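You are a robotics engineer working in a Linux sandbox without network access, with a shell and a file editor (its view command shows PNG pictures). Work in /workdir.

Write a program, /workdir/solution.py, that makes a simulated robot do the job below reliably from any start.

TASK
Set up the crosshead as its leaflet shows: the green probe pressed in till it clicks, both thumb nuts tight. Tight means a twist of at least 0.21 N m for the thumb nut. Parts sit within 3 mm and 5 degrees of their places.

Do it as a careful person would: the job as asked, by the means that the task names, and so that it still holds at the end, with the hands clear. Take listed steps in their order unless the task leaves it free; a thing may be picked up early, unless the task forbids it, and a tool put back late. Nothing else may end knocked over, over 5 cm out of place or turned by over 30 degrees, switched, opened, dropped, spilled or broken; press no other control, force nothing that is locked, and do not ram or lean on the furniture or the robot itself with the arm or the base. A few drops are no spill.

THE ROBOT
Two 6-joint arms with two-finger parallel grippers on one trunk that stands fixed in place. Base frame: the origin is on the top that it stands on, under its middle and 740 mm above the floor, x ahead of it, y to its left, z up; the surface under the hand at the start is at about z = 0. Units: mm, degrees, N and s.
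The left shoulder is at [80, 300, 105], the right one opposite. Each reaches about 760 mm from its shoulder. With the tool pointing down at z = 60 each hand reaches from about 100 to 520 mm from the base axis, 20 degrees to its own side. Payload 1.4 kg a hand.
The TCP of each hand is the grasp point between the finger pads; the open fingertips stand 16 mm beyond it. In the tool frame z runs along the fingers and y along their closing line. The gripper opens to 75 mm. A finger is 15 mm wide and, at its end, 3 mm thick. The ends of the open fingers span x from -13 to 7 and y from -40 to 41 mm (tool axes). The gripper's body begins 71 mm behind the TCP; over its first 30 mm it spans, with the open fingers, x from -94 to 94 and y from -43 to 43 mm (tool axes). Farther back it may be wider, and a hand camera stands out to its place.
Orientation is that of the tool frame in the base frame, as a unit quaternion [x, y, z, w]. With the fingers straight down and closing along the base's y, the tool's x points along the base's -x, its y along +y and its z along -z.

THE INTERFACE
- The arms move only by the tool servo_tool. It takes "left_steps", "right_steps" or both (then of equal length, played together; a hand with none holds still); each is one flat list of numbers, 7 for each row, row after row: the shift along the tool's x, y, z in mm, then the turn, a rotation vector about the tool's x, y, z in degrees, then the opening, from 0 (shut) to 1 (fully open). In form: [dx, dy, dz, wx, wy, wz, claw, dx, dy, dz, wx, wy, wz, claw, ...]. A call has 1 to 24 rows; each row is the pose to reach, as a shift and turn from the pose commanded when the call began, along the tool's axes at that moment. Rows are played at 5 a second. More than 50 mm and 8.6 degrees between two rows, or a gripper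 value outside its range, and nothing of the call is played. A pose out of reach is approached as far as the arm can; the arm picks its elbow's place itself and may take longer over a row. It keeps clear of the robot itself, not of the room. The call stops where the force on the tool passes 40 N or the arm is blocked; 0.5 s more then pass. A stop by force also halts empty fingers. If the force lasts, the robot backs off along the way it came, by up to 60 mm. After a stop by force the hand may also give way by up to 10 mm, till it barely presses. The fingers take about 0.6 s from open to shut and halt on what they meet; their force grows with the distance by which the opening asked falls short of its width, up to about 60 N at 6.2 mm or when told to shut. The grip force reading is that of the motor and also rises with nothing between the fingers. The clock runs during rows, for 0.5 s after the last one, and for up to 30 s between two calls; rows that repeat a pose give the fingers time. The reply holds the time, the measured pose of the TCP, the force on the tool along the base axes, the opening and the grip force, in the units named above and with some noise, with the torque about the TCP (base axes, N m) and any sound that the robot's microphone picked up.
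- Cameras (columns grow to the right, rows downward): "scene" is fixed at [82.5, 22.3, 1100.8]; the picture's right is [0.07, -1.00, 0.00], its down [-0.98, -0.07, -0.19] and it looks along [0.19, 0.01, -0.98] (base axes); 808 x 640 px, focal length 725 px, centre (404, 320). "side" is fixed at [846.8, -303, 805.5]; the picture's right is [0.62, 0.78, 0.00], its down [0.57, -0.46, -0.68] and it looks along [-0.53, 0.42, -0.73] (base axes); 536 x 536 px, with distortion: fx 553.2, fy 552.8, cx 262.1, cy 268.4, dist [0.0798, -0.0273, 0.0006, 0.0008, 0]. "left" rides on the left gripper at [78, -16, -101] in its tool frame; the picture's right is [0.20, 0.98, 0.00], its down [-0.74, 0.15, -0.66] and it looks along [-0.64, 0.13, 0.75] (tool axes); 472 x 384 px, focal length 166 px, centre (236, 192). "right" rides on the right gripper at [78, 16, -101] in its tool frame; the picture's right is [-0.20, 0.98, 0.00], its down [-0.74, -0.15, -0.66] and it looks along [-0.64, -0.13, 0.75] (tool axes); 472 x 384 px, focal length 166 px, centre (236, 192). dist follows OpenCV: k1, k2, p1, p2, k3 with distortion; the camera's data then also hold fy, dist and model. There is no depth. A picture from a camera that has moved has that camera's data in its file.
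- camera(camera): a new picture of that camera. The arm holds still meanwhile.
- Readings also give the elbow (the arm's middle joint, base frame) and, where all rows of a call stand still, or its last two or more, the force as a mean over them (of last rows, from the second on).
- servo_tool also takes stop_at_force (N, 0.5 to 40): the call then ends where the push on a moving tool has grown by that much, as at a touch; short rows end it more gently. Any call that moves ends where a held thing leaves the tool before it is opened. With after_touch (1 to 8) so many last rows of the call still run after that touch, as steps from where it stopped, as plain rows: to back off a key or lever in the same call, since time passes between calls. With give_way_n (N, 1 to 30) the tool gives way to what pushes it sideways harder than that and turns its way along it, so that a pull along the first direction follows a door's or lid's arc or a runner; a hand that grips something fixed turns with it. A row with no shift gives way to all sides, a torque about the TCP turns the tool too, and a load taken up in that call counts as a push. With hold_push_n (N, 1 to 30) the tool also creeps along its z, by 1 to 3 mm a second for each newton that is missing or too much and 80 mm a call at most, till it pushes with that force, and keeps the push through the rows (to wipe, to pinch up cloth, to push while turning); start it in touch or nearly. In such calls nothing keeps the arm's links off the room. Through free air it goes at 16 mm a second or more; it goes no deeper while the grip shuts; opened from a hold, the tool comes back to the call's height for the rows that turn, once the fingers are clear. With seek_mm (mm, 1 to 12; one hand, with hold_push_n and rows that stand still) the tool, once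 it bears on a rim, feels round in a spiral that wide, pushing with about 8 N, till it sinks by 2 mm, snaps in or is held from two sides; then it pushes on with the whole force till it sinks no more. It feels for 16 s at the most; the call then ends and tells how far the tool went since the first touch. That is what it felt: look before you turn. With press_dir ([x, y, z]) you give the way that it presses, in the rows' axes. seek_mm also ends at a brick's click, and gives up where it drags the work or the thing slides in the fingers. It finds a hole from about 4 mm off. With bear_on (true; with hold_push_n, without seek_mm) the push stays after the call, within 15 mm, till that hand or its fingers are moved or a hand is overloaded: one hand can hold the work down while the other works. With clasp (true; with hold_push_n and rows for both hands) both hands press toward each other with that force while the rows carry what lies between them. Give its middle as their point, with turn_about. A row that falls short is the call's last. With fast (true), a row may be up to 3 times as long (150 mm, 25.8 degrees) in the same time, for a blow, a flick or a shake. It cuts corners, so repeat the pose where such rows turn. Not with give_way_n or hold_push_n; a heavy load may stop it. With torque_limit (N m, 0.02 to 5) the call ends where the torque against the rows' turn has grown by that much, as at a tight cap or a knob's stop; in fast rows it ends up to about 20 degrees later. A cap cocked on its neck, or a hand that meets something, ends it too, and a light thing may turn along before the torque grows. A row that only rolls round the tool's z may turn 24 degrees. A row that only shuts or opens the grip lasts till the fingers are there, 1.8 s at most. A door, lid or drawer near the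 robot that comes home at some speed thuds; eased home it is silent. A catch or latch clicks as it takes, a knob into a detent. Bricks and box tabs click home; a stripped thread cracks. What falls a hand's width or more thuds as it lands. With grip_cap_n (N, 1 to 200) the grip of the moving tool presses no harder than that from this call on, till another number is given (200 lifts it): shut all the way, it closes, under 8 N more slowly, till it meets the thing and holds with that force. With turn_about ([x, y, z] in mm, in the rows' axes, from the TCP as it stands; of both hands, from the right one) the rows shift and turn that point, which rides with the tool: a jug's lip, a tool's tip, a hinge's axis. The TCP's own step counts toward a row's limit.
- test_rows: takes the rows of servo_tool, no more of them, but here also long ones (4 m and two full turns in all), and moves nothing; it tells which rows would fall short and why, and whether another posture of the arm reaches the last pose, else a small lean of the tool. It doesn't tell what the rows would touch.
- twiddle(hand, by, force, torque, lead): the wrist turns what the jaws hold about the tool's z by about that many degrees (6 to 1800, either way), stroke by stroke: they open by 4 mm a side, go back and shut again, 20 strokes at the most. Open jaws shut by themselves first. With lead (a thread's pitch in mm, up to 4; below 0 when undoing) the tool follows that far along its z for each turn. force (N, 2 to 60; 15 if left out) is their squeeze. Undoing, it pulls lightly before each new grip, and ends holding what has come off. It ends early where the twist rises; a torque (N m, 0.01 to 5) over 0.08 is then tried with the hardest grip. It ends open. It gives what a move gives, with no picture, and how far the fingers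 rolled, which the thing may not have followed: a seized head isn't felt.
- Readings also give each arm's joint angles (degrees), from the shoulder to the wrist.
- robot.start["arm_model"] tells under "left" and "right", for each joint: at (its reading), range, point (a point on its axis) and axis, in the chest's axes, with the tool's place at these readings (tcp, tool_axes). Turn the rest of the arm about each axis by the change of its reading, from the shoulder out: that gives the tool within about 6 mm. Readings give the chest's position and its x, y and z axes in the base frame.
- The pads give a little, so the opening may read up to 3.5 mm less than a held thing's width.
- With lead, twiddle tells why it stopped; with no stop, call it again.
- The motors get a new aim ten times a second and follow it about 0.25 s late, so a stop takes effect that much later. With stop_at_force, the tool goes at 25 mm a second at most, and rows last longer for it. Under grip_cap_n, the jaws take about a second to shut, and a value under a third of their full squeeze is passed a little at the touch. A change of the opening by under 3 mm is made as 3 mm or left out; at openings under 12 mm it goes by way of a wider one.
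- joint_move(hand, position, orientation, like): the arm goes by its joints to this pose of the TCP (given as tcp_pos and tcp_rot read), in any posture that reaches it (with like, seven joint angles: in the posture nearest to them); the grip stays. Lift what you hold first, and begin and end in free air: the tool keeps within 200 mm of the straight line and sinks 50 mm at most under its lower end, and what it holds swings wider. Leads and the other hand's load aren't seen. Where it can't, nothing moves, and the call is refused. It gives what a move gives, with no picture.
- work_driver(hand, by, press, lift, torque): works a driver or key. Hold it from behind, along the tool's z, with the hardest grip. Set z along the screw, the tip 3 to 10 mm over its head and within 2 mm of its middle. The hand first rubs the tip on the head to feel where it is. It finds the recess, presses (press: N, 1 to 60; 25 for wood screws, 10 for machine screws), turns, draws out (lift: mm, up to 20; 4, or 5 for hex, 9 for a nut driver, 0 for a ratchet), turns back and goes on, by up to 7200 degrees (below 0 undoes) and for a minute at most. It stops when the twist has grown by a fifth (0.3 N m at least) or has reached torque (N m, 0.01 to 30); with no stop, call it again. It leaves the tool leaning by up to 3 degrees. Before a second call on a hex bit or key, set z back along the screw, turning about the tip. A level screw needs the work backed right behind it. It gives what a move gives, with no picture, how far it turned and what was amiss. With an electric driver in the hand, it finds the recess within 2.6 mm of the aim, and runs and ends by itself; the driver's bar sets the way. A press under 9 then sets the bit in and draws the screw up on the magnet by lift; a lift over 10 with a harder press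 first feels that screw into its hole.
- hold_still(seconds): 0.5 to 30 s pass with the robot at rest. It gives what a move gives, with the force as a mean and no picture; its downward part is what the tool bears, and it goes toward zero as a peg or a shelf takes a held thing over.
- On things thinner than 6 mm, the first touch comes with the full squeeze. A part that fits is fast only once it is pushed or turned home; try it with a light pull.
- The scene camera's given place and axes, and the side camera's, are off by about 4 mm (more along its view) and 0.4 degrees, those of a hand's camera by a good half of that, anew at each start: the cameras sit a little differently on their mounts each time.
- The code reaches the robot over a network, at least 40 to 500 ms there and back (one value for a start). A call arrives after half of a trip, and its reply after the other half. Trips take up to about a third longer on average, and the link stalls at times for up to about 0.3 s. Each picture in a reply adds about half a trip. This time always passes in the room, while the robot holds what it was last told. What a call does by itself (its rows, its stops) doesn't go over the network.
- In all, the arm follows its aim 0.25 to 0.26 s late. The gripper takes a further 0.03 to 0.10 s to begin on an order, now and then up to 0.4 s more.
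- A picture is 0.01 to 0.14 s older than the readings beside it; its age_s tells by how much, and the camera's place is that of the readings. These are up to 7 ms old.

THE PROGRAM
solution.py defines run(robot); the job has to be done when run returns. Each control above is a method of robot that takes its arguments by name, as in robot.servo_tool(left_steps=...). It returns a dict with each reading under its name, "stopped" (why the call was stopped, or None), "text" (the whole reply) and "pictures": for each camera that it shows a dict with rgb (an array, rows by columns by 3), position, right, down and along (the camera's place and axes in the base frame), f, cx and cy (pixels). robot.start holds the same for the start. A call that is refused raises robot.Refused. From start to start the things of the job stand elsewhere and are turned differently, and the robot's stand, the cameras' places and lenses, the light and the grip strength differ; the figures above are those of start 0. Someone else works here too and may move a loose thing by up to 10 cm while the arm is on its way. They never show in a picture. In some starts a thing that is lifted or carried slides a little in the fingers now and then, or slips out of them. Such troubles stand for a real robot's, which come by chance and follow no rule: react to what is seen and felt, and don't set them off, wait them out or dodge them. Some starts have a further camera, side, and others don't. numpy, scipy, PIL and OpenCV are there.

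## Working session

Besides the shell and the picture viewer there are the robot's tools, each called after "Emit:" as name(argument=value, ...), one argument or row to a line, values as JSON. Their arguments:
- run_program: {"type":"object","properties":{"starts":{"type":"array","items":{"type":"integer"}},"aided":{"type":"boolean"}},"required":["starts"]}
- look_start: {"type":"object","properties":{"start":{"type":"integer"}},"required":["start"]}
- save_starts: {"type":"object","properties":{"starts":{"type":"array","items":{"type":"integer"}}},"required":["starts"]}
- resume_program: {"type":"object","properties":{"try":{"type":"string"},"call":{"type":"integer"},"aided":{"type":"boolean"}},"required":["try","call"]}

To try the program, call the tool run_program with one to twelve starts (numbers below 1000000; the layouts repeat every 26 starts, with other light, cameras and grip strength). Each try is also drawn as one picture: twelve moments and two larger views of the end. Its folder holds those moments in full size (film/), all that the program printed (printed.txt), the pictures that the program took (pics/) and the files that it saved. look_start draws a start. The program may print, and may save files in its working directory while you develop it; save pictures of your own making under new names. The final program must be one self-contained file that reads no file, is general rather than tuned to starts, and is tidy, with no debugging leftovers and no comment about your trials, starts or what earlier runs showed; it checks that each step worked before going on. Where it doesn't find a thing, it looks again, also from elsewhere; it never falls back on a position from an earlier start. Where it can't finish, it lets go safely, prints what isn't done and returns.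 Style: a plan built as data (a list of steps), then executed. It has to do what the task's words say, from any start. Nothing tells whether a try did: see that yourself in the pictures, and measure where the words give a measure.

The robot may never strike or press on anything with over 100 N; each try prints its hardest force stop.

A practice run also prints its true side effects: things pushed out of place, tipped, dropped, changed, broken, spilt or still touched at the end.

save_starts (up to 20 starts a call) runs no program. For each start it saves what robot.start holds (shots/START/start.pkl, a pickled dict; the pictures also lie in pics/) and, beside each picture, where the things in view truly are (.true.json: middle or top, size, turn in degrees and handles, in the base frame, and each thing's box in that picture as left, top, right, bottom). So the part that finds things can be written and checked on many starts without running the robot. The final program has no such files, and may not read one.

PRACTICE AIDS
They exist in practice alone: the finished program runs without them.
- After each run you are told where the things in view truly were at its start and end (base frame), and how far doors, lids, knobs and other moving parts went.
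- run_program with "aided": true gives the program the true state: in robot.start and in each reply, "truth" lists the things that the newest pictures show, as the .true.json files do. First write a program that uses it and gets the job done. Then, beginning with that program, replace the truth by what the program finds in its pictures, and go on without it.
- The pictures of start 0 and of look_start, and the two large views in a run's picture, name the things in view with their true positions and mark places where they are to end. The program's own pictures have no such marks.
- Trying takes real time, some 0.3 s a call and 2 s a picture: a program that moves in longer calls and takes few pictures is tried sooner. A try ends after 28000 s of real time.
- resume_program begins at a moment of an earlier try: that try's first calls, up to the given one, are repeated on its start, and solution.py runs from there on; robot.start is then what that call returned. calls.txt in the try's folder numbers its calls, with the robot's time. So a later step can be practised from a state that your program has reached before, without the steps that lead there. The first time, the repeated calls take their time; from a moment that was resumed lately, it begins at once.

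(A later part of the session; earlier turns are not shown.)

View /workdir/runs/073_start290/film.png

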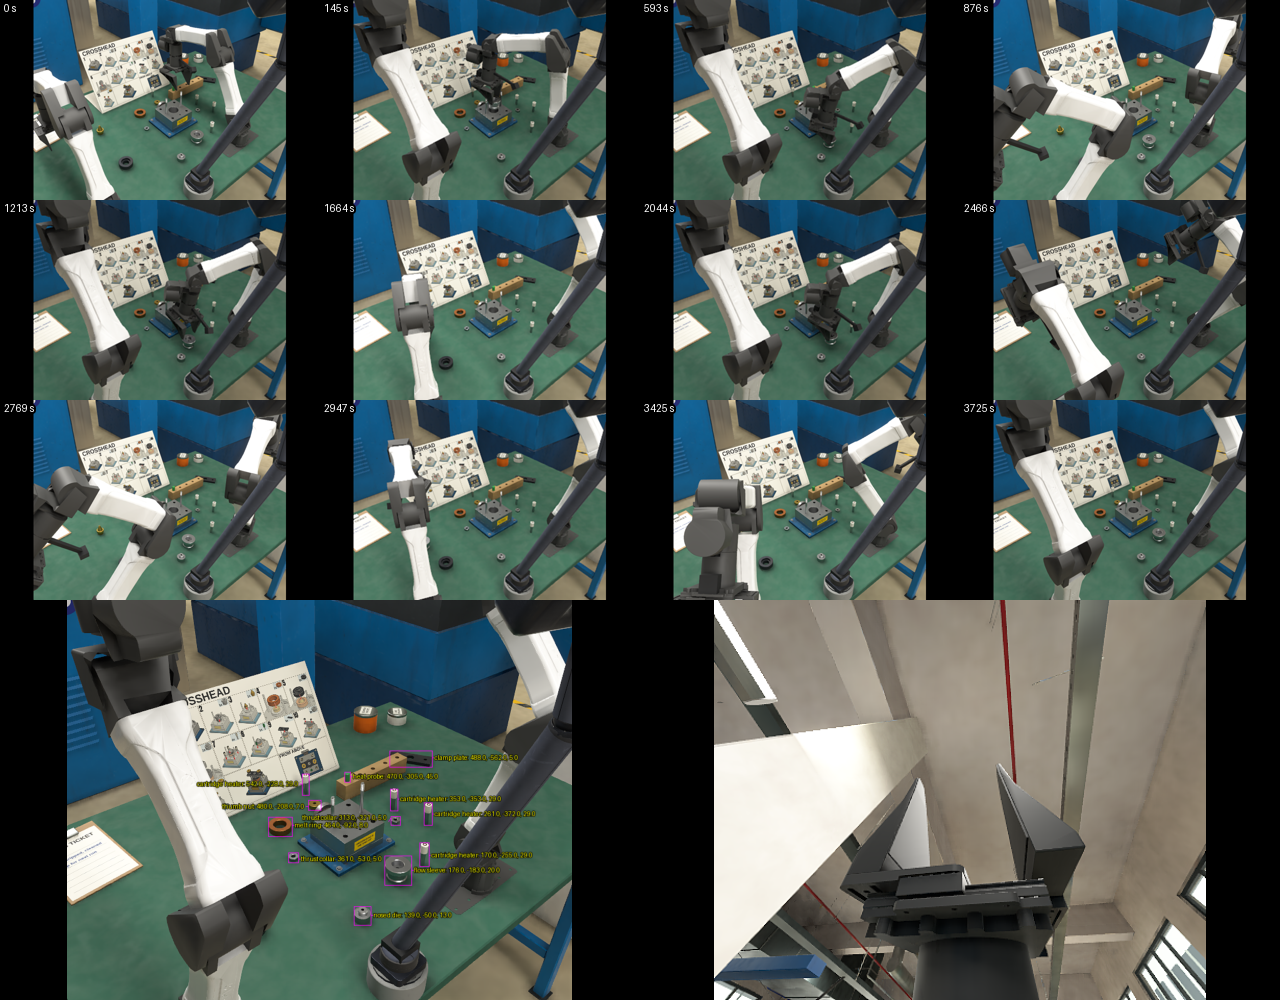

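```bash
cd /workdir; cat runs/073_start290/printed.txt | cut -c1-250 | head -40; ls runs/073_start290; head -120 runs/073_start290/calls.txt | cut -c1-200
```

```text
Stopped: the right hand was held back. Not done: fit the sleeve, fit the guider, fit the ring, fit the carrier, fit the die, fit the heater, fit the heater, fit the heater, fit the heater, fit the probe, press the probe in, fit the plate, fit the col
calls.txt
film
film.png
pics
printed.txt
solution.py
1 5.9 s servo_tool
2 11.2 s servo_tool
3 11.5 s camera
4 15.7 s servo_tool
5 18.7 s servo_tool
6 19.0 s camera
7 23.3 s servo_tool
8 26.3 s servo_tool
9 26.6 s camera
10 32.2 s servo_tool
11 35.4 s servo_tool
12 35.6 s camera
13 38.4 s camera
14 46.5 s servo_tool
15 51.4 s servo_tool
16 51.7 s camera
17 59.0 s servo_tool
18 61.4 s servo_tool
19 61.7 s camera
20 64.5 s servo_tool
21 64.7 s camera
22 68.4 s servo_tool
23 68.7 s camera
24 73.3 s servo_tool
25 73.6 s camera
26 77.1 s servo_tool
27 77.4 s camera
28 80.3 s servo_tool
29 80.6 s camera
30 86.6 s servo_tool
31 87.6 s servo_tool
32 93.3 s servo_tool
33 94.4 s servo_tool
34 94.9 s camera
35 98.1 s servo_tool
36 98.4 s camera
37 101.7 s servo_tool
38 102.0 s camera
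39 105.9 s servo_tool
40 106.2 s camera
41 110.1 s servo_tool
42 110.4 s camera
43 113.1 s servo_tool
44 113.4 s camera
45 114.6 s test_rows
46 114.8 s test_rows
47 115.1 s test_rows
48 115.5 s test_rows
49 115.7 s test_rows
50 116.0 s test_rows
51 116.3 s test_rows
52 116.5 s test_rows
53 116.8 s test_rows
54 117.1 s test_rows
55 117.4 s test_rows
56 117.7 s test_rows
57 123.3 s servo_tool
58 124.4 s servo_tool
59 130.0 s servo_tool
60 131.0 s servo_tool
61 131.3 s camera
62 133.6 s servo_tool
63 133.9 s camera
64 135.1 s servo_tool
65 136.2 s servo_tool
66 137.2 s servo_tool
67 138.9 s servo_tool
68 140.3 s servo_tool
69 140.5 s camera
70 144.9 s servo_tool
71 145.1 s camera
72 147.1 s servo_tool
73 147.4 s camera
74 148.8 s servo_tool
75 150.0 s servo_tool
76 151.2 s servo_tool
77 152.4 s servo_tool
78 153.7 s servo_tool
79 155.7 s servo_tool
80 167.6 s joint_move
81 168.9 s servo_tool
82 173.8 s servo_tool
83 174.0 s camera
84 175.3 s servo_tool
85 176.5 s servo_tool
86 177.5 s servo_tool
87 178.4 s servo_tool
88 179.7 s servo_tool
89 181.2 s servo_tool
90 182.6 s servo_tool
91 183.8 s servo_tool
92 185.2 s servo_tool
93 190.8 s servo_tool
94 192.6 s servo_tool
95 197.8 s servo_tool
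96 198.1 s camera
97 204.7 s servo_tool
98 207.7 s servo_tool
99 208.0 s camera
100 212.0 s camera
101 221.6 s servo_tool
102 226.6 s servo_tool
103 226.9 s camera
104 235.5 s servo_tool
105 238.2 s servo_tool
106 238.4 s camera
107 241.6 s servo_tool
108 241.9 s camera
109 247.3 s servo_tool
110 247.6 s camera
111 249.7 s servo_tool
112 250.0 s camera
113 251.3 s servo_tool
114 252.6 s servo_tool
115 253.6 s servo_tool
116 255.3 s servo_tool
117 256.6 s servo_tool
118 256.9 s camera
119 257.5 s test_rows
120 264.3 s servo_tool
```

```bash
cd /workdir; cat src/e_arm.py
```

```text
# ---------------------------------------------------------------- moving an arm

FRICTION_LAG = 0.2  # degrees by which a joint trails its command
STIFFNESS = np.radians([80, 80, 80, 10, 10, 10])  # N m for each degree between a joint and its command
MIDDLE = np.array([30.0, 5, 85, 70, 90, 0])
SAG = np.array([0, 0.015, 0.008, 0, -0.012, 0])  # share by which a joint truly turns more than its motor
MODEL_SPREAD = np.array([2.0] * 6 + [8, 8, 4, 0.7, 0.7, 1] + [0.25] * 3 + [0.005, 0.01, 0.01, 0.01, 0.01, 0.005])


class Trouble(Exception):
    """A step did not go as planned."""


class Misjudged(Trouble):
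    """A close look has shown a part to lie where the planned move does not reach it."""


@dataclass
class Sighting:
    """A thing's pose in the hand camera's frame, kept for calibrating the arm."""

    q: np.ndarray
    landmark: Thing
    seen: np.ndarray
    weight: np.ndarray


class Arm:
    """One arm. Postures are the motors' angles; poses are where the tool truly is."""

    def __init__(self, robot, side, both):
        self.robot, self.side, self.both, self.chain = robot, side, both, Chain(robot.start, side)
        self.offsets, self.gains, self.stand, self.sightings = np.zeros(6), 1 + SAG, np.eye(4), []
        self.bias, self.strain = np.zeros(6), np.zeros(6)
        self.opening, self.held, self.grip, self.sounds = OPENING, None, None, set()
        self.failures = []
        self.read(robot.start)
        self.aim, self.guessing = self.q, False
        camera = camera_pose(robot.start["pictures"][side])
        self.mount = self.given_mount = inverse(self.pose) @ camera
        self.eye = carry(inverse(self.given), camera[:3, 3])

    def read(self, reply):
        self.reply = reply
        self.given = pose(Rotation.from_quat(reply[f"{self.side}_tcp_rot"]).as_matrix(), reply[f"{self.side}_tcp_pos"])
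        q = np.array(reply[f"{self.side}_joint angles"])[MOVING_JOINTS]
        back = inverse(self.chain.forward(q))
        J = untwist(back @ self.chain.forward(q + 0.01 * np.eye(6))).T / 0.01
        self.q = q + np.linalg.solve(J.T @ J + np.eye(6), J.T @ untwist(back @ self.given))
        self.width = reply[f"{self.side}_width"]
        self.listen(reply)
        self.force = np.array(reply.get(f"{self.side}_mean force", reply[f"{self.side}_contact_force"]))

    def listen(self, reply):
        self.sounds |= set(re.findall("[a-z]+", str(reply.get("heard", ""))))

    @property
    def pose(self):
        return self.forward(self.q)

    @property
    def foot(self):
        """The middle of the held part's underside."""
        return carry(self.pose, self.grip[:3, 3])

    @property
    def give(self):
        """By how many degrees the joints may yield to what the arm carries."""
        return 5.0 if self.held and self.held.shape.radius > 20 else 2.0

    @property
    def doubt(self):
        """The extra room that the arm needs while it is hardly calibrated."""
        return max(28 - 14 * len(self.sightings), 0)

    def stretched(self, q):
        """Whether the hand is so far out that the arm sways and sticks more than elsewhere."""
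        return norm((self.chain.forward(q)[:3, 3] - self.chain.base)[:2]) > 540

    def joints(self, q):
        """The joints' true angles for the motors' angles."""
        return MIDDLE + (q - MIDDLE) * self.gains + self.offsets

    def forward(self, q):
        return self.stand @ self.chain.forward(self.joints(q))

    def posture(self, T):
        return MIDDLE + (self.chain.backward(inverse(self.stand) @ T) - self.offsets - MIDDLE) / self.gains

    def spheres(self, q, opening, load=None):
        """Spheres round the forearm, the hand and points that it carries, for many postures."""
        _, elbow, wrist, motor, T = self.chain.links(self.joints(q))
        local = Jaws(opening).spheres(self.chain.sign)
        if load is not None:
            local = np.vstack([local, np.c_[load, np.zeros(len(load))]])
        hand = local[:, :3] @ np.swapaxes(T[..., :3, :3], -1, -2) + T[..., None, :3, 3]
        fore = elbow[..., None, :] + np.linspace(0, 1, 5)[:, None] * (wrist - elbow)[..., None, :]
        centres = carry(self.stand, np.concatenate([hand, fore, motor[..., None, :]], -2))
        radii = np.broadcast_to(np.r_[local[:, 3], [48] * 5, 43][:, None], centres.shape[:-1] + (1,))
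        return np.concatenate([centres, radii], -1)

    def body(self, q):
        """The spheres of the arm with its fingers and its load as they are now."""
        if self.held:
            return self.spheres(q, self.width, carry(self.grip, self.held.shape.hull))
        return self.spheres(q, self.opening)

    def rows(self, aims):
        rows = untwist(inverse(self.chain.forward(self.aim)) @ self.chain.forward(aims))
        return {f"{self.side}_steps": np.c_[rows, np.full(len(rows), self.opening / OPENING)].ravel().tolist()}

    def reaches(self, T):
        """Whether the robot lets the hand come down to a pose, with a little to spare."""
        inward = unit((self.chain.base - T[:3, 3]) * (1, 1, 0))
        q = self.posture(np.array([raised(T, 50), raised(T, 25), T, shifted(T, 7 * inward - 4 * UP)])) + self.bias
        if not (self.chain.self_gap(q) < 35).any():
            return True
        aims = np.vstack([np.linspace(self.aim, q[0], 12)[1:-1], q])
        return not np.isnan(aims).any() and "fall short" not in self.robot.test_rows(**self.rows(aims))["text"]

    def reachable(self, postures):
        if np.isnan(postures).any():
            raise Trouble(f"the {self.side} arm does not reach there")
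        return postures

    def paced(self, aims, pace):
        """The postures, with more put between those that lie too far apart for one row."""
        aims = np.vstack([self.aim, aims])
        poses = self.chain.forward(aims)
        steps = untwist(inverse(poses[:-1]) @ poses[1:])
        counts = np.maximum(norm(steps[:, :3], axis=1) / 44, norm(steps[:, 3:], axis=1) / 8) // pace + 1
        return np.vstack([np.linspace(a, b, int(count) + 1)[1:] for a, b, count in zip(aims, aims[1:], counts)])

    def play(self, aims, **options):
        """Commands the motors through postures; returns why the robot stopped, if it did."""
        aims = np.clip(self.reachable(aims), *(self.chain.range + [[0.3], [-0.3]]))
        aims = self.paced(aims, 3 if options.get("fast") else 1)
        for first in range(0, len(aims), 24):
            chunk = aims[first:first + 24]
            self.read(self.robot.servo_tool(**self.rows(chunk), **options))
            self.aim = chunk[-1]
            hindrances = [key for key in self.reply if "out of reach" in key or "leant on" in key]
            self.failures += [self.pose for key in hindrances if "leant on" in key]
            if stop := self.reply["stopped"] or ", ".join(hindrances):
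                for arm in self.both if self.reply["stopped"] else [self]:
                    arm.aim, arm.strain, arm.guessing = arm.q + arm.bias, np.zeros(6), True
                if self.held and "left the tool" in stop:
                    kind, self.held = self.held.kind, None
                    raise Trouble(f"the {kind} slipped out of the fingers")
                return stop
        return None

    def anchor(self):
        """After a stop the command is only guessed; a move in joint space that goes nowhere makes it known again."""
        if not self.guessing:
            return
        self.aim = self.q + self.bias
        T = self.chain.forward(self.aim)
        with contextlib.suppress(self.robot.Refused):
            self.read(self.robot.joint_move(
                hand=self.side, position=T[:3, 3].tolist(), like=np.insert(self.aim, 2, 0).tolist(),
                orientation=Rotation.from_matrix(T[:3, :3]).as_quat().tolist()))
            self.guessing = False
        dbg("anchored", self.guessing, self.q, self.aim)

    def follow(self, postures, free=True, **options):
        """Runs through postures, leading each joint by what friction and load hold it back."""
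        aims = []
        for step, q in zip(np.diff([self.q, *self.reachable(postures)], axis=0), postures):
            self.strain = np.clip(self.strain + 0.7 * step, -FRICTION_LAG, FRICTION_LAG)
            aims.append(q + self.bias + self.strain)
        if free and self.stretched(postures[-1]):
            aims += aims[-1:] * 6  # time for the sway to die down
        stop = self.play(aims, **options)
        if free and not stop and not self.guessing and self.chain.slack(aims[-1]) > 0.5:
            self.bias = np.clip(self.bias + 0.6 * (postures[-1] - self.q), -self.give, self.give)
        return stop

    def sweep(self, waypoints):
        """Moves smoothly through postures in free air; an arm that ends stretched out slows down early, lest it sway."""
        self.anchor()
        corners, bias = np.array([self.q, *waypoints]), self.bias
        fine = np.vstack([np.linspace(a, b, 40, endpoint=False) for a, b in zip(corners, corners[1:])] + [corners[-1]])
        poses = self.chain.forward(fine)
        steps = untwist(inverse(poses[:-1]) @ poses[1:])
        rows = np.r_[0, np.cumsum(np.maximum(norm(steps[:, :3], axis=1) / 36, norm(steps[:, 3:], axis=1) / 7.5))]
        ease = 9 if self.stretched(corners[-1]) else 3
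        ticks = np.arange(int(rows[-1]) + ease) + 1
        speeds = np.minimum(np.minimum(1.5 * ticks, ticks[::-1]) / ease, 1)
        marks = np.cumsum(speeds) / speeds.sum() * rows[-1]
        stop = self.follow(np.array([np.interp(marks, rows, joint) for joint in fine.T]).T)
        dbg("swept", self.side, self.q, self.aim - self.q, self.pose[:3, 3] - self.forward(corners[-1])[:3, 3], self.held is not None)
        lag = corners[-1] - self.q
        if np.abs(lag).max() > (2 if stop else 2 + self.give):
            self.bias, self.guessing, low, high = bias, True, self.chain.low, self.chain.high
            stalled = (np.abs(lag) > 4) & ((np.abs(lag) > 3).sum() == 1)
            self.chain.high = np.where(stalled & (lag > 0) & (self.q > high - 16), np.minimum(self.q, high), high)
            self.chain.low = np.where(stalled & (lag < 0) & (self.q < low + 16), np.maximum(self.q, low), low)
            raise Trouble(f"the {self.side} arm fell short: {stop or 'it was held back'}")

    def line(self, T, step=10.0, rest=0, **options):
        """Moves the tool straight to a pose, by `step` mm a row."""
        start = self.pose
        d = untwist(inverse(start) @ T)
        count = int(max(norm(d[:3]) / step, norm(d[3:]) / 5)) + 1
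        poses = np.array([between(start, T, min(k / count, 1)) for k in range(1, count + 1 + rest)])
        return self.follow(self.posture(poses), **options)

    def withdraw(self, height):
        """Raises the fingertips straight up, leaning the hand outward as far as the joints need it."""
        tip = carry(self.pose, TIP * UP)
        across = unit(np.cross(tip - self.chain.base, UP))
        leans = Rotation.from_rotvec(np.arange(0, 31, 2.0)[:, None] * across, degrees=True).as_matrix()
        poses = np.array([raised(turned(self.pose, R, tip), height) for R in leans])
        able = self.chain.slack(self.posture(poses)) > min(2.5, self.chain.slack(self.q) - 0.5)
        if able.any():
            self.line(poses[able.argmax()], 8)
        elif height > 12:
            self.withdraw(height - 10)

    def settle(self, T, point=(0, 0, TIP), tolerance=0.8):
        """Repeats a move until a point of the tool lies about where the pose puts it."""
        bias, tries = self.bias, 8 if self.stretched(self.q) else 4
        for tries_left in range(tries, -1, -1):
            miss = norm((carry(self.pose, point) - carry(T, point)) * (1, 1, 0.6))
            dbg("settling", tries, carry(self.pose, point) - carry(T, point), self.aim - self.q, self.force)
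            if miss < (tolerance * (1.6 - 0.6 * tries_left / tries) if tries_left else 3.5):
                return
            if not tries_left or self.line(T):
                break
        self.bias, self.guessing = bias, True
        raise Trouble(f"the {self.side} hand was held back")

    def levers(self, point):
        """How a point that rides with the tool moves (m) and turns (rad) with each joint (rad)."""
        moved = self.forward(self.q + 0.01 * np.eye(6)) @ inverse(self.pose)
        turns = Rotation.from_matrix(moved[:, :3, :3]).as_rotvec()
        return np.c_[((moved @ np.r_[point, 1])[:, :3] - point) / 1000, turns] / np.radians(0.01)

    def bear(self, point, down=0.0, torque=0.0, rows=3):
        """Bears down on a point and twists clockwise about it, and lets go of all other strain."""
        aim = self.q + self.bias + self.levers(point) @ (0, 0, -down, 0, 0, -torque) / STIFFNESS
        self.strain = np.zeros(6)
        return self.play(np.linspace(self.aim, aim, max(rows, int(np.abs(aim - self.aim).max() / 2)) + 1)[1:])

    def load(self, point):
        """The force (N) and torque (N m) that the tool puts on a point, by how far the joints are held back."""
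        weights = 1 / (STIFFNESS * FRICTION_LAG)
        A = np.vstack([weights[:, None] * self.levers(point), np.diag([0.1, 0.1, 0.05, 3, 3, 0.5])])
        return np.linalg.lstsq(A, np.r_[(self.aim - self.q - self.bias) / FRICTION_LAG, np.zeros(6)], rcond=None)[0]

    def set_opening(self, opening, **options):
        self.opening = float(np.clip(opening, 0, OPENING))
        self.play([self.aim], **options)

    def look(self):
        """A view from the hand's camera, taken anew if the arm had not yet come to rest."""
        for _ in range(3):
            reply = self.robot.camera(camera=self.side)
            picture = reply["pictures"][self.side]
            self.listen(reply)
            if norm(carry(self.given, self.eye) - picture["position"]) < 2.5:
                break
            dbg("unsteady", carry(self.given, self.eye) - picture["position"])
            self.read(self.robot.hold_still(seconds=0.5))
        else:
            self.eye = carry(inverse(self.given), picture["position"])
        return View(picture, self.pose @ self.mount, [(Jaws(self.width), self.pose)])

    def find_mount(self, view):
        """Places the camera on the hand by where the fingertips show in its picture."""
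        view.T, hiders, view.hiders = self.given_mount, view.hiders, []
        guesses = pose(p=np.array(list(itertools.product(range(-7, 8), range(-6, 7), (-4, 0, 4))), float))
        fit = search_shape(view, Fingertips(self.width), np.eye(4), np.array([3, 3, 3, 0, 0, 0]), guesses)
        if fit.agreement > 0.85:
            self.mount = self.given_mount = inverse(fit.T) @ self.given_mount
        view.T, view.hiders = self.pose @ self.mount, hiders
        return fit.agreement > 0.85

    def calibrate(self, view, landmark, fit):
        """Fits the joints' offsets and the arm's stand to all that its camera has seen."""
        eye = carry(inverse(fit.pivot), view.T[:3, 3])
        doubt = np.linalg.inv(fit.information + 1e-3 * np.eye(6))
        doubt += np.diag([0.3] * 3 + [0.2 if landmark.kind == "block" else 30] * 3) ** 2
        doubt[:3, :3] += np.outer(eye, eye) * (0.2 / landmark.shape.radius) ** 2
        weight = np.linalg.cholesky(np.linalg.inv(doubt)).T
        self.sightings.append(Sighting(self.q, landmark, inverse(view.T) @ fit.pivot, weight))

        marks = list(dict.fromkeys(s.landmark for s in self.sightings))
        index = [marks.index(s.landmark) for s in self.sightings]
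        q, seen, weights = (np.array([getattr(s, k) for s in self.sightings]) for k in ("q", "seen", "weight"))
        places = np.array([s.landmark.T for s in self.sightings])
        play = np.array([(0.01,) * 3 if m.kind == "block" else (8, 8, 0.5) for m in marks])
        foot = pose(p=self.chain.base)

        def errors(x):
            offsets, stand, lean, gains, moves = np.split(x * np.r_[MODEL_SPREAD, play.ravel()], (6, 12, 15, 21))
            self.offsets, self.gains = offsets, 1 + SAG + gains
            self.stand, self.mount = foot @ twist(stand) @ inverse(foot), twist([0, 0, 0, *lean]) @ self.given_mount
            misses = untwist(inverse(self.forward(q) @ self.mount @ seen) @ pose(p=moves.reshape(-1, 3)[index]) @ places)
            misses = (weights @ misses[..., None])[..., 0]
            return np.r_[(misses / (1 + (misses ** 2).sum(1, keepdims=True) / 25) ** 0.25).ravel(), x]

        errors(least_squares(errors, np.zeros(len(MODEL_SPREAD) + play.size), method="lm", xtol=1e-4).x)
        view.T, view.hiders = self.pose @ self.mount, [(Jaws(self.width), self.pose)]
        if len(self.sightings) == 6:
            low, high = self.chain.range + [[-2], [2]] - self.offsets
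            self.chain.low, self.chain.high = np.maximum(self.chain.low, low), np.minimum(self.chain.high, high)
```

```bash
cd /workdir; sed -n 1,420p src/i_job.py
```

```text
# ---------------------------------------------------------------- the job

PARKED = np.array([0.0, -15, 57, -30, 90, 0])  # upright over the base, out of the other arm's way
FOLDED = [np.array([swing, -35, 88, 81, 90, 0.0]) for swing in (-75, -140, 0)]  # close over the base, hiding little
PART_COUNTS = {"heater": 4, "collar": 2, "nut": 2}
EASY = 14.0         # the cost up to which a hold is taken without a closer search
SURE = 0.6          # the trust from which a part is not looked for any further


class Job:
    """What is known of the table, and the steps that can be done on it."""

    def __init__(self, robot):
        self.robot = robot
        self.arms = []
        self.arms += [Arm(robot, side, self.arms) for side in ("left", "right")]
        self.things = [Thing("post", POST, np.eye(4), True)]
        self.things += [Thing("base", ARM_BASE, flat(*arm.chain.base[:2]), True) for arm in self.arms]
        self.block, self.table, self.first_view = None, None, None
        self.doubts, self.upset = [], set()  # parts that a close look did not find; kinds that may have fallen over
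        self.origins, self.seated, self.turned, self.drag = {}, {}, {}, {}

    def known(self, *kinds):
        return [t for t in self.things if t.kind in kinds]

    def loose(self, kind):
        """The parts of a kind that are left to fit; one that sticks on the block goes before the others."""
        parts = [t for t in self.known(kind) if not t.fixed]
        return [t for t in parts if t.bottom > 30] or [t for t in parts if t.trust > SURE] or parts

    def sure_of(self, kind):
        return any(t.trust > SURE for t in self.loose(kind))

    def others(self, *things):
        return [t for t in self.things if t not in things]

    def solids(self, *things):
        """What may stand between a hand camera and these things."""
        return [(t.shape, t.T) for t in self.known(*SHAPES, "block", "rack") if t not in things]

    def doubted(self, thing):
        """How often a close look has failed to find such a thing in this place."""
        return sum(t.kind == thing.kind and lying(t.T) == lying(thing.T) and norm(t.place - thing.place) < 25
                   for t in self.doubts)

    # ------------------------------------------------------------ keeping the arms out of the way

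    def unfold(self):
        """Lifts both hands from where they start, swinging aside first if the leaflet is in the way."""
        view, maps = self.overview(self.robot.start["pictures"]["scene"])
        leaflets = [Thing("leaflet", LEAFLET, T) for score, T in spot(view, maps, LEAFLET_LOOK, 1) if score > 0.85]
        for arm in self.arms:
            starts = [np.r_[arm.q[0] + swing, arm.q[1:]] for swing in (0, 7, -7)]
            ways = [[q, np.r_[q[0], -20, q[2:]], np.r_[q[0], FOLDED[0][1:]], FOLDED[0]] for q in starts]
            gaps = [clearance(arm.spheres(np.linspace(*way[:2], 20), OPENING), leaflets).min() for way in ways]
            dbg("unfold", gaps)
            arm.sweep(ways[np.minimum(gaps, 8).argmax()])

    def move(self, arm, goal, opening=None):
        """Brings an arm to a posture. It first rises to where its fingers have room, and only then sets them."""
        things, before = self.others(arm.held), arm.opening
        arm.opening = max(before, opening or 0)
        above = headroom(arm, arm.q, things)
        arm.opening = before
        if norm(above - arm.q) > 0:
            arm.sweep([above])
        arm.opening = min(opening or before, OPENING)
        arm.sweep(route(arm, arm.reachable(goal), things))

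    def travel(self, arm, T, opening=None):
        self.move(arm, arm.posture(T), opening)

    def clear_way(self, worker=None, posture=PARKED):
        """Parks the arms that do not work, the one that reaches out farther first."""
        for arm in sorted(self.arms, key=lambda arm: -norm((arm.pose[:3, 3] - arm.chain.base)[:2]) + arm.pose[2, 3]):
            if arm is not worker and np.abs(arm.q - posture).max() > 4:
                self.move(arm, posture)

    # ------------------------------------------------------------ looking over the table

    def picture(self, camera):
        return self.robot.camera(camera=camera)["pictures"][camera]

    def colours(self, view):
        covered = []
        for arm in self.arms:
            shoulder, elbow, *_ = arm.chain.links(arm.q)
            covered += [*arm.spheres(arm.q, arm.opening), *((*p, 50) for p in np.linspace(shoulder, elbow, 6))]
        return colour_maps(view, covered)

    def overview(self, picture, align=False):
        """The view of a fixed camera and its colour maps; `align` corrects the camera's place by the block."""
        view = View(picture, camera_pose(picture))
        if align:
            T = self.block.T
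            fit = search_shape(view, BLOCK, T, np.array([20, 20, 5, 0, 0, 1]), shifts(T, 30, 2), reaches=(4, 3, 2, 1.5))
            view.T = (T @ inverse(fit.T) if fit.agreement > 0.5 else np.eye(4)) @ view.T
        return view, self.colours(view)

    def overviews(self):
        """Views of the table from the fixed cameras with the arms here and there, and how far each is trusted."""
        for posture in FOLDED:
            self.clear_way(posture=posture)
            view, maps = self.overview(self.picture("scene"))
            if posture is FOLDED[0]:
                self.table, self.first_view = (view, maps["table"].copy()), self.first_view or view
            yield view, maps, 1.0
            if "side" in self.robot.start["pictures"] and self.block and posture is FOLDED[1]:
                yield *self.overview(self.picture("side"), align=True), 0.8

    def close_views(self):
        """Views of the table from the hands' cameras."""
        for arm in self.arms:
            self.clear_way(arm)
            for reach, headings in ((400, range(-80, 81, 32)), (200, range(80, -81, -40))):
                for heading in np.array(headings, float):
                    place = arm.chain.base * (1, 1, 0) + about(2, heading) @ (reach, 0, 160)
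                    q = arm.posture(pose(tool_turn(reach / 20, heading), place))
                    if arm.chain.slack(q) < 2 or norm((place - self.block.place)[:2]) > 420:
                        continue
                    if min(clearance(arm.spheres(q, OPENING), self.things), arm.chain.self_gap(q)) > 25:
                        self.move(arm, q)
                        view = arm.look()
                        yield view, self.colours(view), 0.8

    def find_fixtures(self):
        """Finds the block, the probe's rack and the leaflet."""
        for view, maps, _ in self.overviews():
            for _, T in spot(view, maps, BLOCK_LOOK, 1) if self.block is None else ():
                fits = [fit_shape(view, BLOCK, T @ flat(0, 0, yaw), np.array([5, 5, 0, 0, 0, 4]), reaches=(4, 3, 2, 1.5))
                        for yaw in (0, 90, 180, 270)]
                darkness = [sample(maps["hole"], view.project(carry(f.T, (*PROBE_HOLE, TOP)))[None])[0] for f in fits]
                dbg("block", [f.agreement for f in fits], darkness)
                fit = fits[int(np.argmax([f.agreement + 0.2 * dark for f, dark in zip(fits, darkness)]))]
                if fit.agreement > 0.5:
                    self.block = Thing("block", BLOCK, fit.T, True)
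                    self.things.append(self.block)
            for look, shape in ((RACK_LOOK, RACK), (LEAFLET_LOOK, LEAFLET)):
                for score, T in spot(view, maps, look, 1) if not self.known(look.kind) else ():
                    dbg(look.kind, score, T[:2, 3], bearing(T[:, 0]))
                    self.things += [Thing(look.kind, shape, T, True)] * int(score > 0.55)
            if len(self.known("block", "rack", "leaflet")) == 3:
                break
        if self.block is None:
            raise Trouble("the crosshead's block is not in sight")

    def is_new(self, part):
        """Whether the scene camera's picture has changed where a part is."""
        uv = self.first_view.project(carry(part.T, 0.6 * part.shape.hull + 0.4 * part.shape.middle))
        return np.mean(norm(sample(self.table[0].rgb - self.first_view.rgb, uv), axis=1) > 25) > 0.3

    def has_strayed(self, part):
        """Whether a part, the only one of its kind, is away from where the hand first took it."""
        return part.kind not in PART_COUNTS and norm(part.place - self.origins.get(part.kind, part.place)) > 30

    def candidates(self, view, maps, kinds):
        """What may be loose parts in a view."""
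        furniture = [t for t in self.things if t.fixed and t.kind != "rack"]
        for thing in furniture:
            blank(view, maps, thing)
        parts = list(spot_parts(view, maps, [look for look in LOOKS if look.kind in kinds], self.solids()))
        looks = [look for look in FALLEN_LOOKS if look.kind in kinds and look.kind in self.upset]
        fallen = list(spot_parts(view, maps, looks, self.solids()))
        for part in fallen + [part for part in parts if self.has_strayed(part)]:
            part.trust *= 0.9 if self.is_new(part) else 0.4
        return [part for part in parts + fallen if distance(part.place + 5 * UP, furniture) > 0
                and min(norm((part.place - arm.chain.base)[:2]) for arm in self.arms) < 850]

    def gather(self, views, seen, found, kept):
        """Takes in view after view; after each it notes the likeliest parts so far and yields the least trust in them."""
        missing = {kind: PART_COUNTS.get(kind, 1) - sum(t.kind == kind for t in kept) for kind in SHAPES}
        for view, maps, trust in views:
            self.things, chosen = kept, []
            seen.append((view, maps))
            for part in self.candidates(view, maps, [kind for kind in SHAPES if missing[kind]]):
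                part.trust = part.trust * trust - 0.42 * self.doubted(part)
                found.append(part)
            for part in sorted(found, key=lambda t: -t.trust):
                wanted = part.trust > 0.25 and sum(t.kind == part.kind for t in chosen) < missing[part.kind]
                if wanted and not any(overlap(t, part) for t in chosen):
                    chosen += [part] * all(not shows_bare(*other, part, self.solids()) for other in seen)
            self.things = kept + chosen
            dbg("found", len(chosen), "of", sum(missing.values()), *[(t.kind, round(float(t.trust), 2), t.place[:2].round().tolist()) for t in chosen])
            yield min([t.trust for t in chosen], default=1) * (len(chosen) == sum(missing.values()))

    def find_parts(self, needed=None):
        """Looks for the loose parts anew, from one place after another while some are missing or doubtful.

        The hands go searching only for the kind that is needed now.
        """
        notes = [], [], [t for t in self.things if t.fixed or t.bottom > 30]
        any(trust > SURE for trust in self.gather(self.overviews(), *notes))
        if needed and not self.sure_of(needed):
            any(self.sure_of(needed) for _ in self.gather(self.close_views(), *notes))
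        for part in self.loose(needed) if needed in self.upset and TUMBLES[needed] else ():
            if part.bottom < 15 and (needed in OVERTURNED or lying(part.T) or self.is_new(part)):
                self.examine(part)

    # ------------------------------------------------------------ looking closely

    def locate(self, arm, view, thing, span):
        """Fits a thing's edges to a hand camera's view, searching `span` mm round its known place."""
        hiders = self.solids(thing, arm.held)
        hiders += [(arm.held.shape, arm.pose @ arm.grip)] if arm.held else []
        step = max(norm(view.T[:3, 3] - carry(thing.T, thing.shape.middle)) / view.focal[0], span / 24)
        yaws = (0,) if span <= 10 or is_round(thing) else range(-12, 13, 4) if lying(thing.T) else (-4, 0, 4)
        if thing is self.block:
            spread, plane = np.array([span] * 3 + [span / 6] * 2 + [4]), view.T
        else:
            spread, plane = np.array([span, span, min(span, 8), 1, 1, 4]), view.T if span < 20 else np.eye(4)
        fit = search_shape(view, thing.shape, thing.T, spread, shifts(thing.T, span, step, yaws, plane), others=hiders,
                           pivot=level(thing.T), reaches=(4, 3, 2, 1.5, 1.5) if span > 30 else (3, 2, 1.5, 1.5))
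        dbg_fit("locate " + thing.kind, view, thing.shape, fit, hiders)
        return fit

    def viewpoints(self, arm, point, distances):
        """Safe postures from which the hand camera sees a point."""
        R = tool_turn(np.array([5.0, 20, 35, 50])[:, None], np.arange(0, 360, 20.0)).reshape(-1, 1, 3, 3)
        aims = lattice((15, 70), (-35, 35), distances)
        q = arm.posture(pose(R, point - (R @ aims[..., None])[..., 0])).reshape(-1, 6)
        q = q[(arm.chain.slack(q) > 6) & (arm.chain.self_gap(q) > 25)]
        return q[clearance(arm.spheres(q, OPENING) + (0, 0, 0, arm.doubt), self.things) > 32]

    def calibrate(self, side):
        """Learns how an arm truly moves from views of the block."""
        arm, top = next(arm for arm in self.arms if arm.side == side), carry(self.block.T, TOP * UP)
        self.clear_way(arm)
        visited, mounted = [arm.posture(T) for T in arm.failures], False
        for _ in range(9):
            options = self.viewpoints(arm, top, (130, 180))
            if len(options) < 12:
                options = self.viewpoints(arm, top, (130, 180, 230, 280, 330))
            if not len(options) or len(arm.sightings) >= 6:
                break
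            apart = norm((options[:, None] - (visited or [np.median(options, 0)])) * (2, 1.5, 1, 1, 1, 0.5), axis=-1).min(1)
            visited.append(options[apart.argmax() if visited else apart.argmin()])
            self.move(arm, visited[-1])
            view = arm.look()
            mounted = mounted or arm.find_mount(view)
            for span in (15, 40) if arm.sightings else (40, 70, 110):
                fit = self.locate(arm, view, self.block, span)
                if fit.agreement > 0.55:
                    arm.calibrate(view, self.block, fit)
                    dbg("calibrated", arm.side, mounted, arm.offsets, 100 * (arm.gains - 1), untwist(arm.stand), arm.mount[:3, 3])
                    break
        if len(arm.sightings) < 3:
            raise Trouble(f"the {side} hand's camera does not find the block")

    def see_block(self, arm, learn=True):
        """A view from the hand, and where the block stands for this arm in this posture."""
        view = arm.look()
        fit = self.locate(arm, view, self.block, 6)
        if fit.agreement > 0.5 and learn:
            arm.calibrate(view, self.block, fit)
            fit = self.locate(arm, view, self.block, 3)
        return view, fit.T if fit.agreement > 0.5 else self.block.T

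    def sight(self, arm, thing, landmark, span):
        """Looks at a loose part and notes where it stands; returns whether its place is in view at all."""
        view = arm.look()
        fit = self.locate(arm, view, thing, span)
        if not fit.count:
            return False
        if fit.agreement < 0.6:
            fit = max(fit, self.locate(arm, view, thing, 1.4 * span + 6), key=lambda f: f.agreement)
        if fit.agreement < (0.44 if on_its_side(thing.T) else 0.52):
            if view.inside(view.project(carry(thing.T, thing.shape.hull))).mean() < 0.7:
                return False
            self.things.remove(thing)
            self.doubts.append(thing)
            raise Trouble(f"the {thing.kind} is not where it was seen")
        seen, agreement = inverse(view.T) @ fit.T, fit.agreement
        arm.calibrate(view, landmark, fit)
        fit, freer = (fit_shape(view, thing.shape, thing.T, np.array([10, 10, sink, 0, 0, 0 if is_round(thing) else 6]),
                                level(thing.T), view.T @ seen, self.solids(thing)) for sink in (0.3, 2))
        dbg("sighted", thing.kind, (view.T @ seen)[:3, 3], fit.T[:3, 3], fit.agreement, freer.T[:3, 3], freer.agreement)
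        if fit.agreement < 0.45 * agreement:
            arm.sightings.pop()
            raise Trouble(f"the {thing.kind} does not show as it should")
        flat_view = unit(thing.place - view.T[:3, 3])[2] > -0.45
        if flat_view and thing.shape.radius > 10 and fit.agreement < 0.96 * freer.agreement:
            fit = freer  # seen this flat, a part's width tells its distance better than the table's height does
        thing.T, thing.trust = raised(fit.T, thing.place[2] - fit.T[2, 3]), 1.0
        return True

    def examine(self, part):
        """Sees from close by, and from two sides, in which way a part rests that may have fallen over."""
        options = [(arm, self.viewpoints(arm, part.centre, (130, 170))) for arm in self.arms]
        arm, postures = max(options, key=lambda option: len(option[1]))
        postures, seen = postures[np.all(self.in_sight(arm, postures, part)[:2], 0)], []
        for _ in range(2):
            if len(postures):
                q = postures[norm(postures - np.median(postures, 0), axis=1).argmin()]
                postures = postures[norm(postures - q, axis=1) > 50]
                self.clear_way(arm)
                self.move(arm, q, OPENING)
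                view = arm.look()
                seen.append([rest_seen(view, part, tilt, self.solids(part)) for tilt in (0, *TUMBLES[part.kind])])
                dbg("examined", part.kind, *[(round(t.trust, 2), t.place.round().tolist(), round(bearing(t.T[:, 2]))) for t in seen[-1]])
        likeliest = max(zip(*seen), key=lambda rests: sum(t.trust ** 3 for t in rests), default=())
        best = max(likeliest, key=lambda t: t.trust, default=None)
        if best and best.trust > 0.43:
            part.T, part.shape, part.trust = best.T, best.shape, 1.0

    def in_sight(self, arm, q, thing):
        """For many postures: whether the hand's camera sees a thing, does so off the fingers, and well past the leaflet."""
        foot = thing.centre + thing.bottom * UP
        cameras, top = arm.forward(q) @ arm.mount, foot + 10 * UP
        x, y, z = (inverse(cameras) @ np.r_[foot, 1]).T[:3]
        rays = top + np.linspace(0.05, 1, 30)[:, None] * (cameras[:, None, :3, 3] - top)
        rays = np.concatenate([rays, 0 * rays[..., :1]], -1)
        free = (clearance(rays, self.known("leaflet", "block", "rack")) > 3) | (thing.bottom > 15)
        return (y > -0.9 * z) & (np.abs(x) < z) & free, y < -0.25 * z, leaflet_gap(rays, self.things) > 18

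    def close_in(self, arm, thing, aim, opening, rise):
        """Brings the hand over a part, looking from a little way off and from there; aim() is its pose at the part."""
        self.clear_way(arm)
        landmark, span = Thing(thing.kind, thing.shape, level(thing.T)), 45 if self.doubted(thing) else 26
        offsets = [radius * side + up * UP for up in (95, 75, 55) for radius in (70, 40) for side in spokes(8)]
        postures = arm.posture(pose(p=np.array(offsets)) @ aim())
        postures = postures[(arm.chain.slack(postures) > 3) & (arm.chain.self_gap(postures) > 25)]
        free, off_fingers, past_leaflet = self.in_sight(arm, postures, thing)
        good = free & off_fingers & (clearance(arm.spheres(postures, OPENING), self.things) > 22)
        sighted = False
        for q in [*postures[good & past_leaflet], *postures[good & ~past_leaflet]][:3]:
            self.move(arm, q, OPENING)
            if sighted := self.sight(arm, thing, landmark, span):
                break
        self.move(arm, way_down(arm, aim(), rise)[0], opening)
        free, _, past_leaflet = self.in_sight(arm, arm.q[None], thing)
        if sighted and free.all() and past_leaflet.all():
            self.sight(arm, thing, landmark, 7)
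        elif not sighted and not self.sight(arm, thing, landmark, span):
            raise Trouble(f"the {thing.kind} is hidden from the hand's camera")
        way_down(arm, aim(), rise)

    def check_grip(self, arm, view, floor=None):
        """Sees how the part lies in the fingers; `floor` is the height that its foot rests on, if it does."""
        T, shape, ray = arm.pose @ arm.grip, arm.held.shape, unit(arm.foot - view.T[:3, 3])
        view.hiders, others = [(Jaws(GRIPS[arm.held.kind][0] + 3), arm.pose)], self.solids(arm.held)
        pivot, spread = pose(T[:3, :3], carry(arm.pose, (TIP - 3) * UP)), np.array([2.5, 0.7, 1, 0.5, 0.7, 0.5])
        if floor is not None and ray[2] < -0.3:
            pivot = T = shifted(T, ray * np.clip((floor - arm.foot[2]) / ray[2], -6, 6))
            spread = np.array([3, 0.7, 0.1, 0.5, 1, 0.5])
        fit = search_shape(view, shape, T, spread, shifts(T, 3.2, 0.8), pivot=pivot, others=others)
        dbg_fit("grip " + arm.held.kind, view, shape, fit, others)
        if fit.agreement < 0.6 and floor is None:
            slides = np.array([pivot @ twist((x, 0, z, 0, turn, 0)) @ inverse(pivot) @ T
                               for x, z, turn in lattice(range(-8, 9), range(-9, 10), range(-24, 25, 4))])
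            slid = search_shape(view, shape, T, np.array([4, 1, 4, 1, 10, 1]), slides, tries=5, pivot=pivot, others=others)
            dbg_fit("slid " + arm.held.kind, view, shape, slid, others)
            fit = slid if slid.agreement > max(fit.agreement + 0.22, 0.65) else fit
        arm.grip = inverse(arm.pose) @ (fit.T if fit.agreement > 0.45 else T)

    def inspect(self, arm, seat, expected):
        """How well the part shows over its seat, and how high."""
        view, block = self.see_block(arm, learn=False)
        shape, frame, hiders = SHAPES[seat.kind], seat.frame(block), self.solids(self.seated[seat])
        fits = [fit_shape(view, shape, raised(frame, height), np.array([0.4, 0.4, 1.5, 0.3, 0.3, 0.5]), others=hiders)
                for height in np.arange(expected % 3, seat.entry + 3, 3.0)]
        heights = np.array([fit.T[2, 3] - frame[2, 3] for fit in fits])
        scores = [fit.agreement for fit in fits] - 0.12 * (np.abs(heights - expected) > 3)
        best = scores.argmax()
        dbg_fit("inspect " + seat.kind, view, shape, fits[best], hiders)
        dbg("verified", seat.kind, fits[best].agreement, fits[best].count, heights[best] - expected, [f.agreement for f in fits])
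        return scores[best] if seat.kind == "collar" else fits[best].agreement, heights[best]

    def confirm(self, arm, seat, expected):
        """How high over its seat the part stands, seen from elsewhere if need be. A part that is gone is loose again."""
        (agreement, height), visited = self.inspect(arm, seat, expected), [arm.q]
        while agreement < 0.5 and len(visited) < 4:
            options = self.viewpoints(arm, seat.frame(self.block.T)[:3, 3] + 15 * UP, (110, 150))
            options = options[norm(options[:, None] - visited, axis=-1).min(1) > 40]
            if not len(options):
                break
            steepness = -(arm.forward(options) @ arm.mount)[:, 2, 2]
            visited.append(options[np.argmin(norm(options - arm.q, axis=1) - 150 * steepness)])
            self.move(arm, visited[-1], OPENING)
            agreement, height = max((agreement, height), self.inspect(arm, seat, expected))
        if agreement < (0.45 if seat.kind == "collar" else 0.38):
            self.things.remove(self.seated.pop(seat))
            raise Trouble(f"the {seat.kind} is not in its seat")
        return height if agreement >= 0.5 else expected

    # ------------------------------------------------------------ choosing holds

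    def best_hold(self, things, seat, fine):
        """The best way to take one of some like parts and, if a seat is given, to bring it there."""
        kind, step, options = things[0].kind, 5.0 if fine else 10.0, []
        width, (holds, awkward) = GRIPS[kind][0], grips(things, fine, bool(seat))
        banks = BANKS if fine and not seat and kind != "probe" else (0,)
        for arm in self.arms:
            puts = [Site(arm, stances(Thing(kind, SHAPES[kind], raised(seat.frame(self.block.T), seat.rest)), step), holds,
                         width + 8, seat.rise - seat.rest, self.others(*things * (len(things) == 1)))] if seat else []
            for thing in things:
                take = Site(arm, stances(thing, step, banks), holds, width + 16, lift_height(thing), self.others(thing))
                options.append((arm, thing, [take, *puts]))
        for _ in range(60):
            totals = np.array([awkward + sum(site.costs.min(1) for site in sites) for _, _, sites in options])
            best, grip = np.unravel_index(totals.argmin(), totals.shape)
            if np.isinf(totals[best, grip]):
                break
            arm, thing, sites = options[best]
            stands = [site.stance(grip) for site in sites]
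            if all(stand is not None for stand in stands):
                return Hold(totals[best, grip], arm, thing, holds[grip], *stands)
        return None

    def choose(self, things, seat=None):
        hold = self.best_hold(things, seat, fine=False)
        return hold if hold and hold.cost < EASY else self.best_hold(things, seat, fine=True)

    def free_places(self, thing):
        """Bare places on the table; the roomy ones near the block come first."""
        places = lattice(range(130, 560, 30), range(-540, 541, 30), [0])
        view, bare = self.table
        ring = places[:, None] + circles(0, 0, thing.shape.radius, thing.shape.radius + 20)
        places = places[sample(bare, view.project(ring)).min(1) > 0.6]
        room = distance(places + 5 * UP, self.others(thing)) - thing.shape.radius
        order = np.argsort(norm(places - self.block.place, axis=1) - 3 * np.minimum(room, 80))
```

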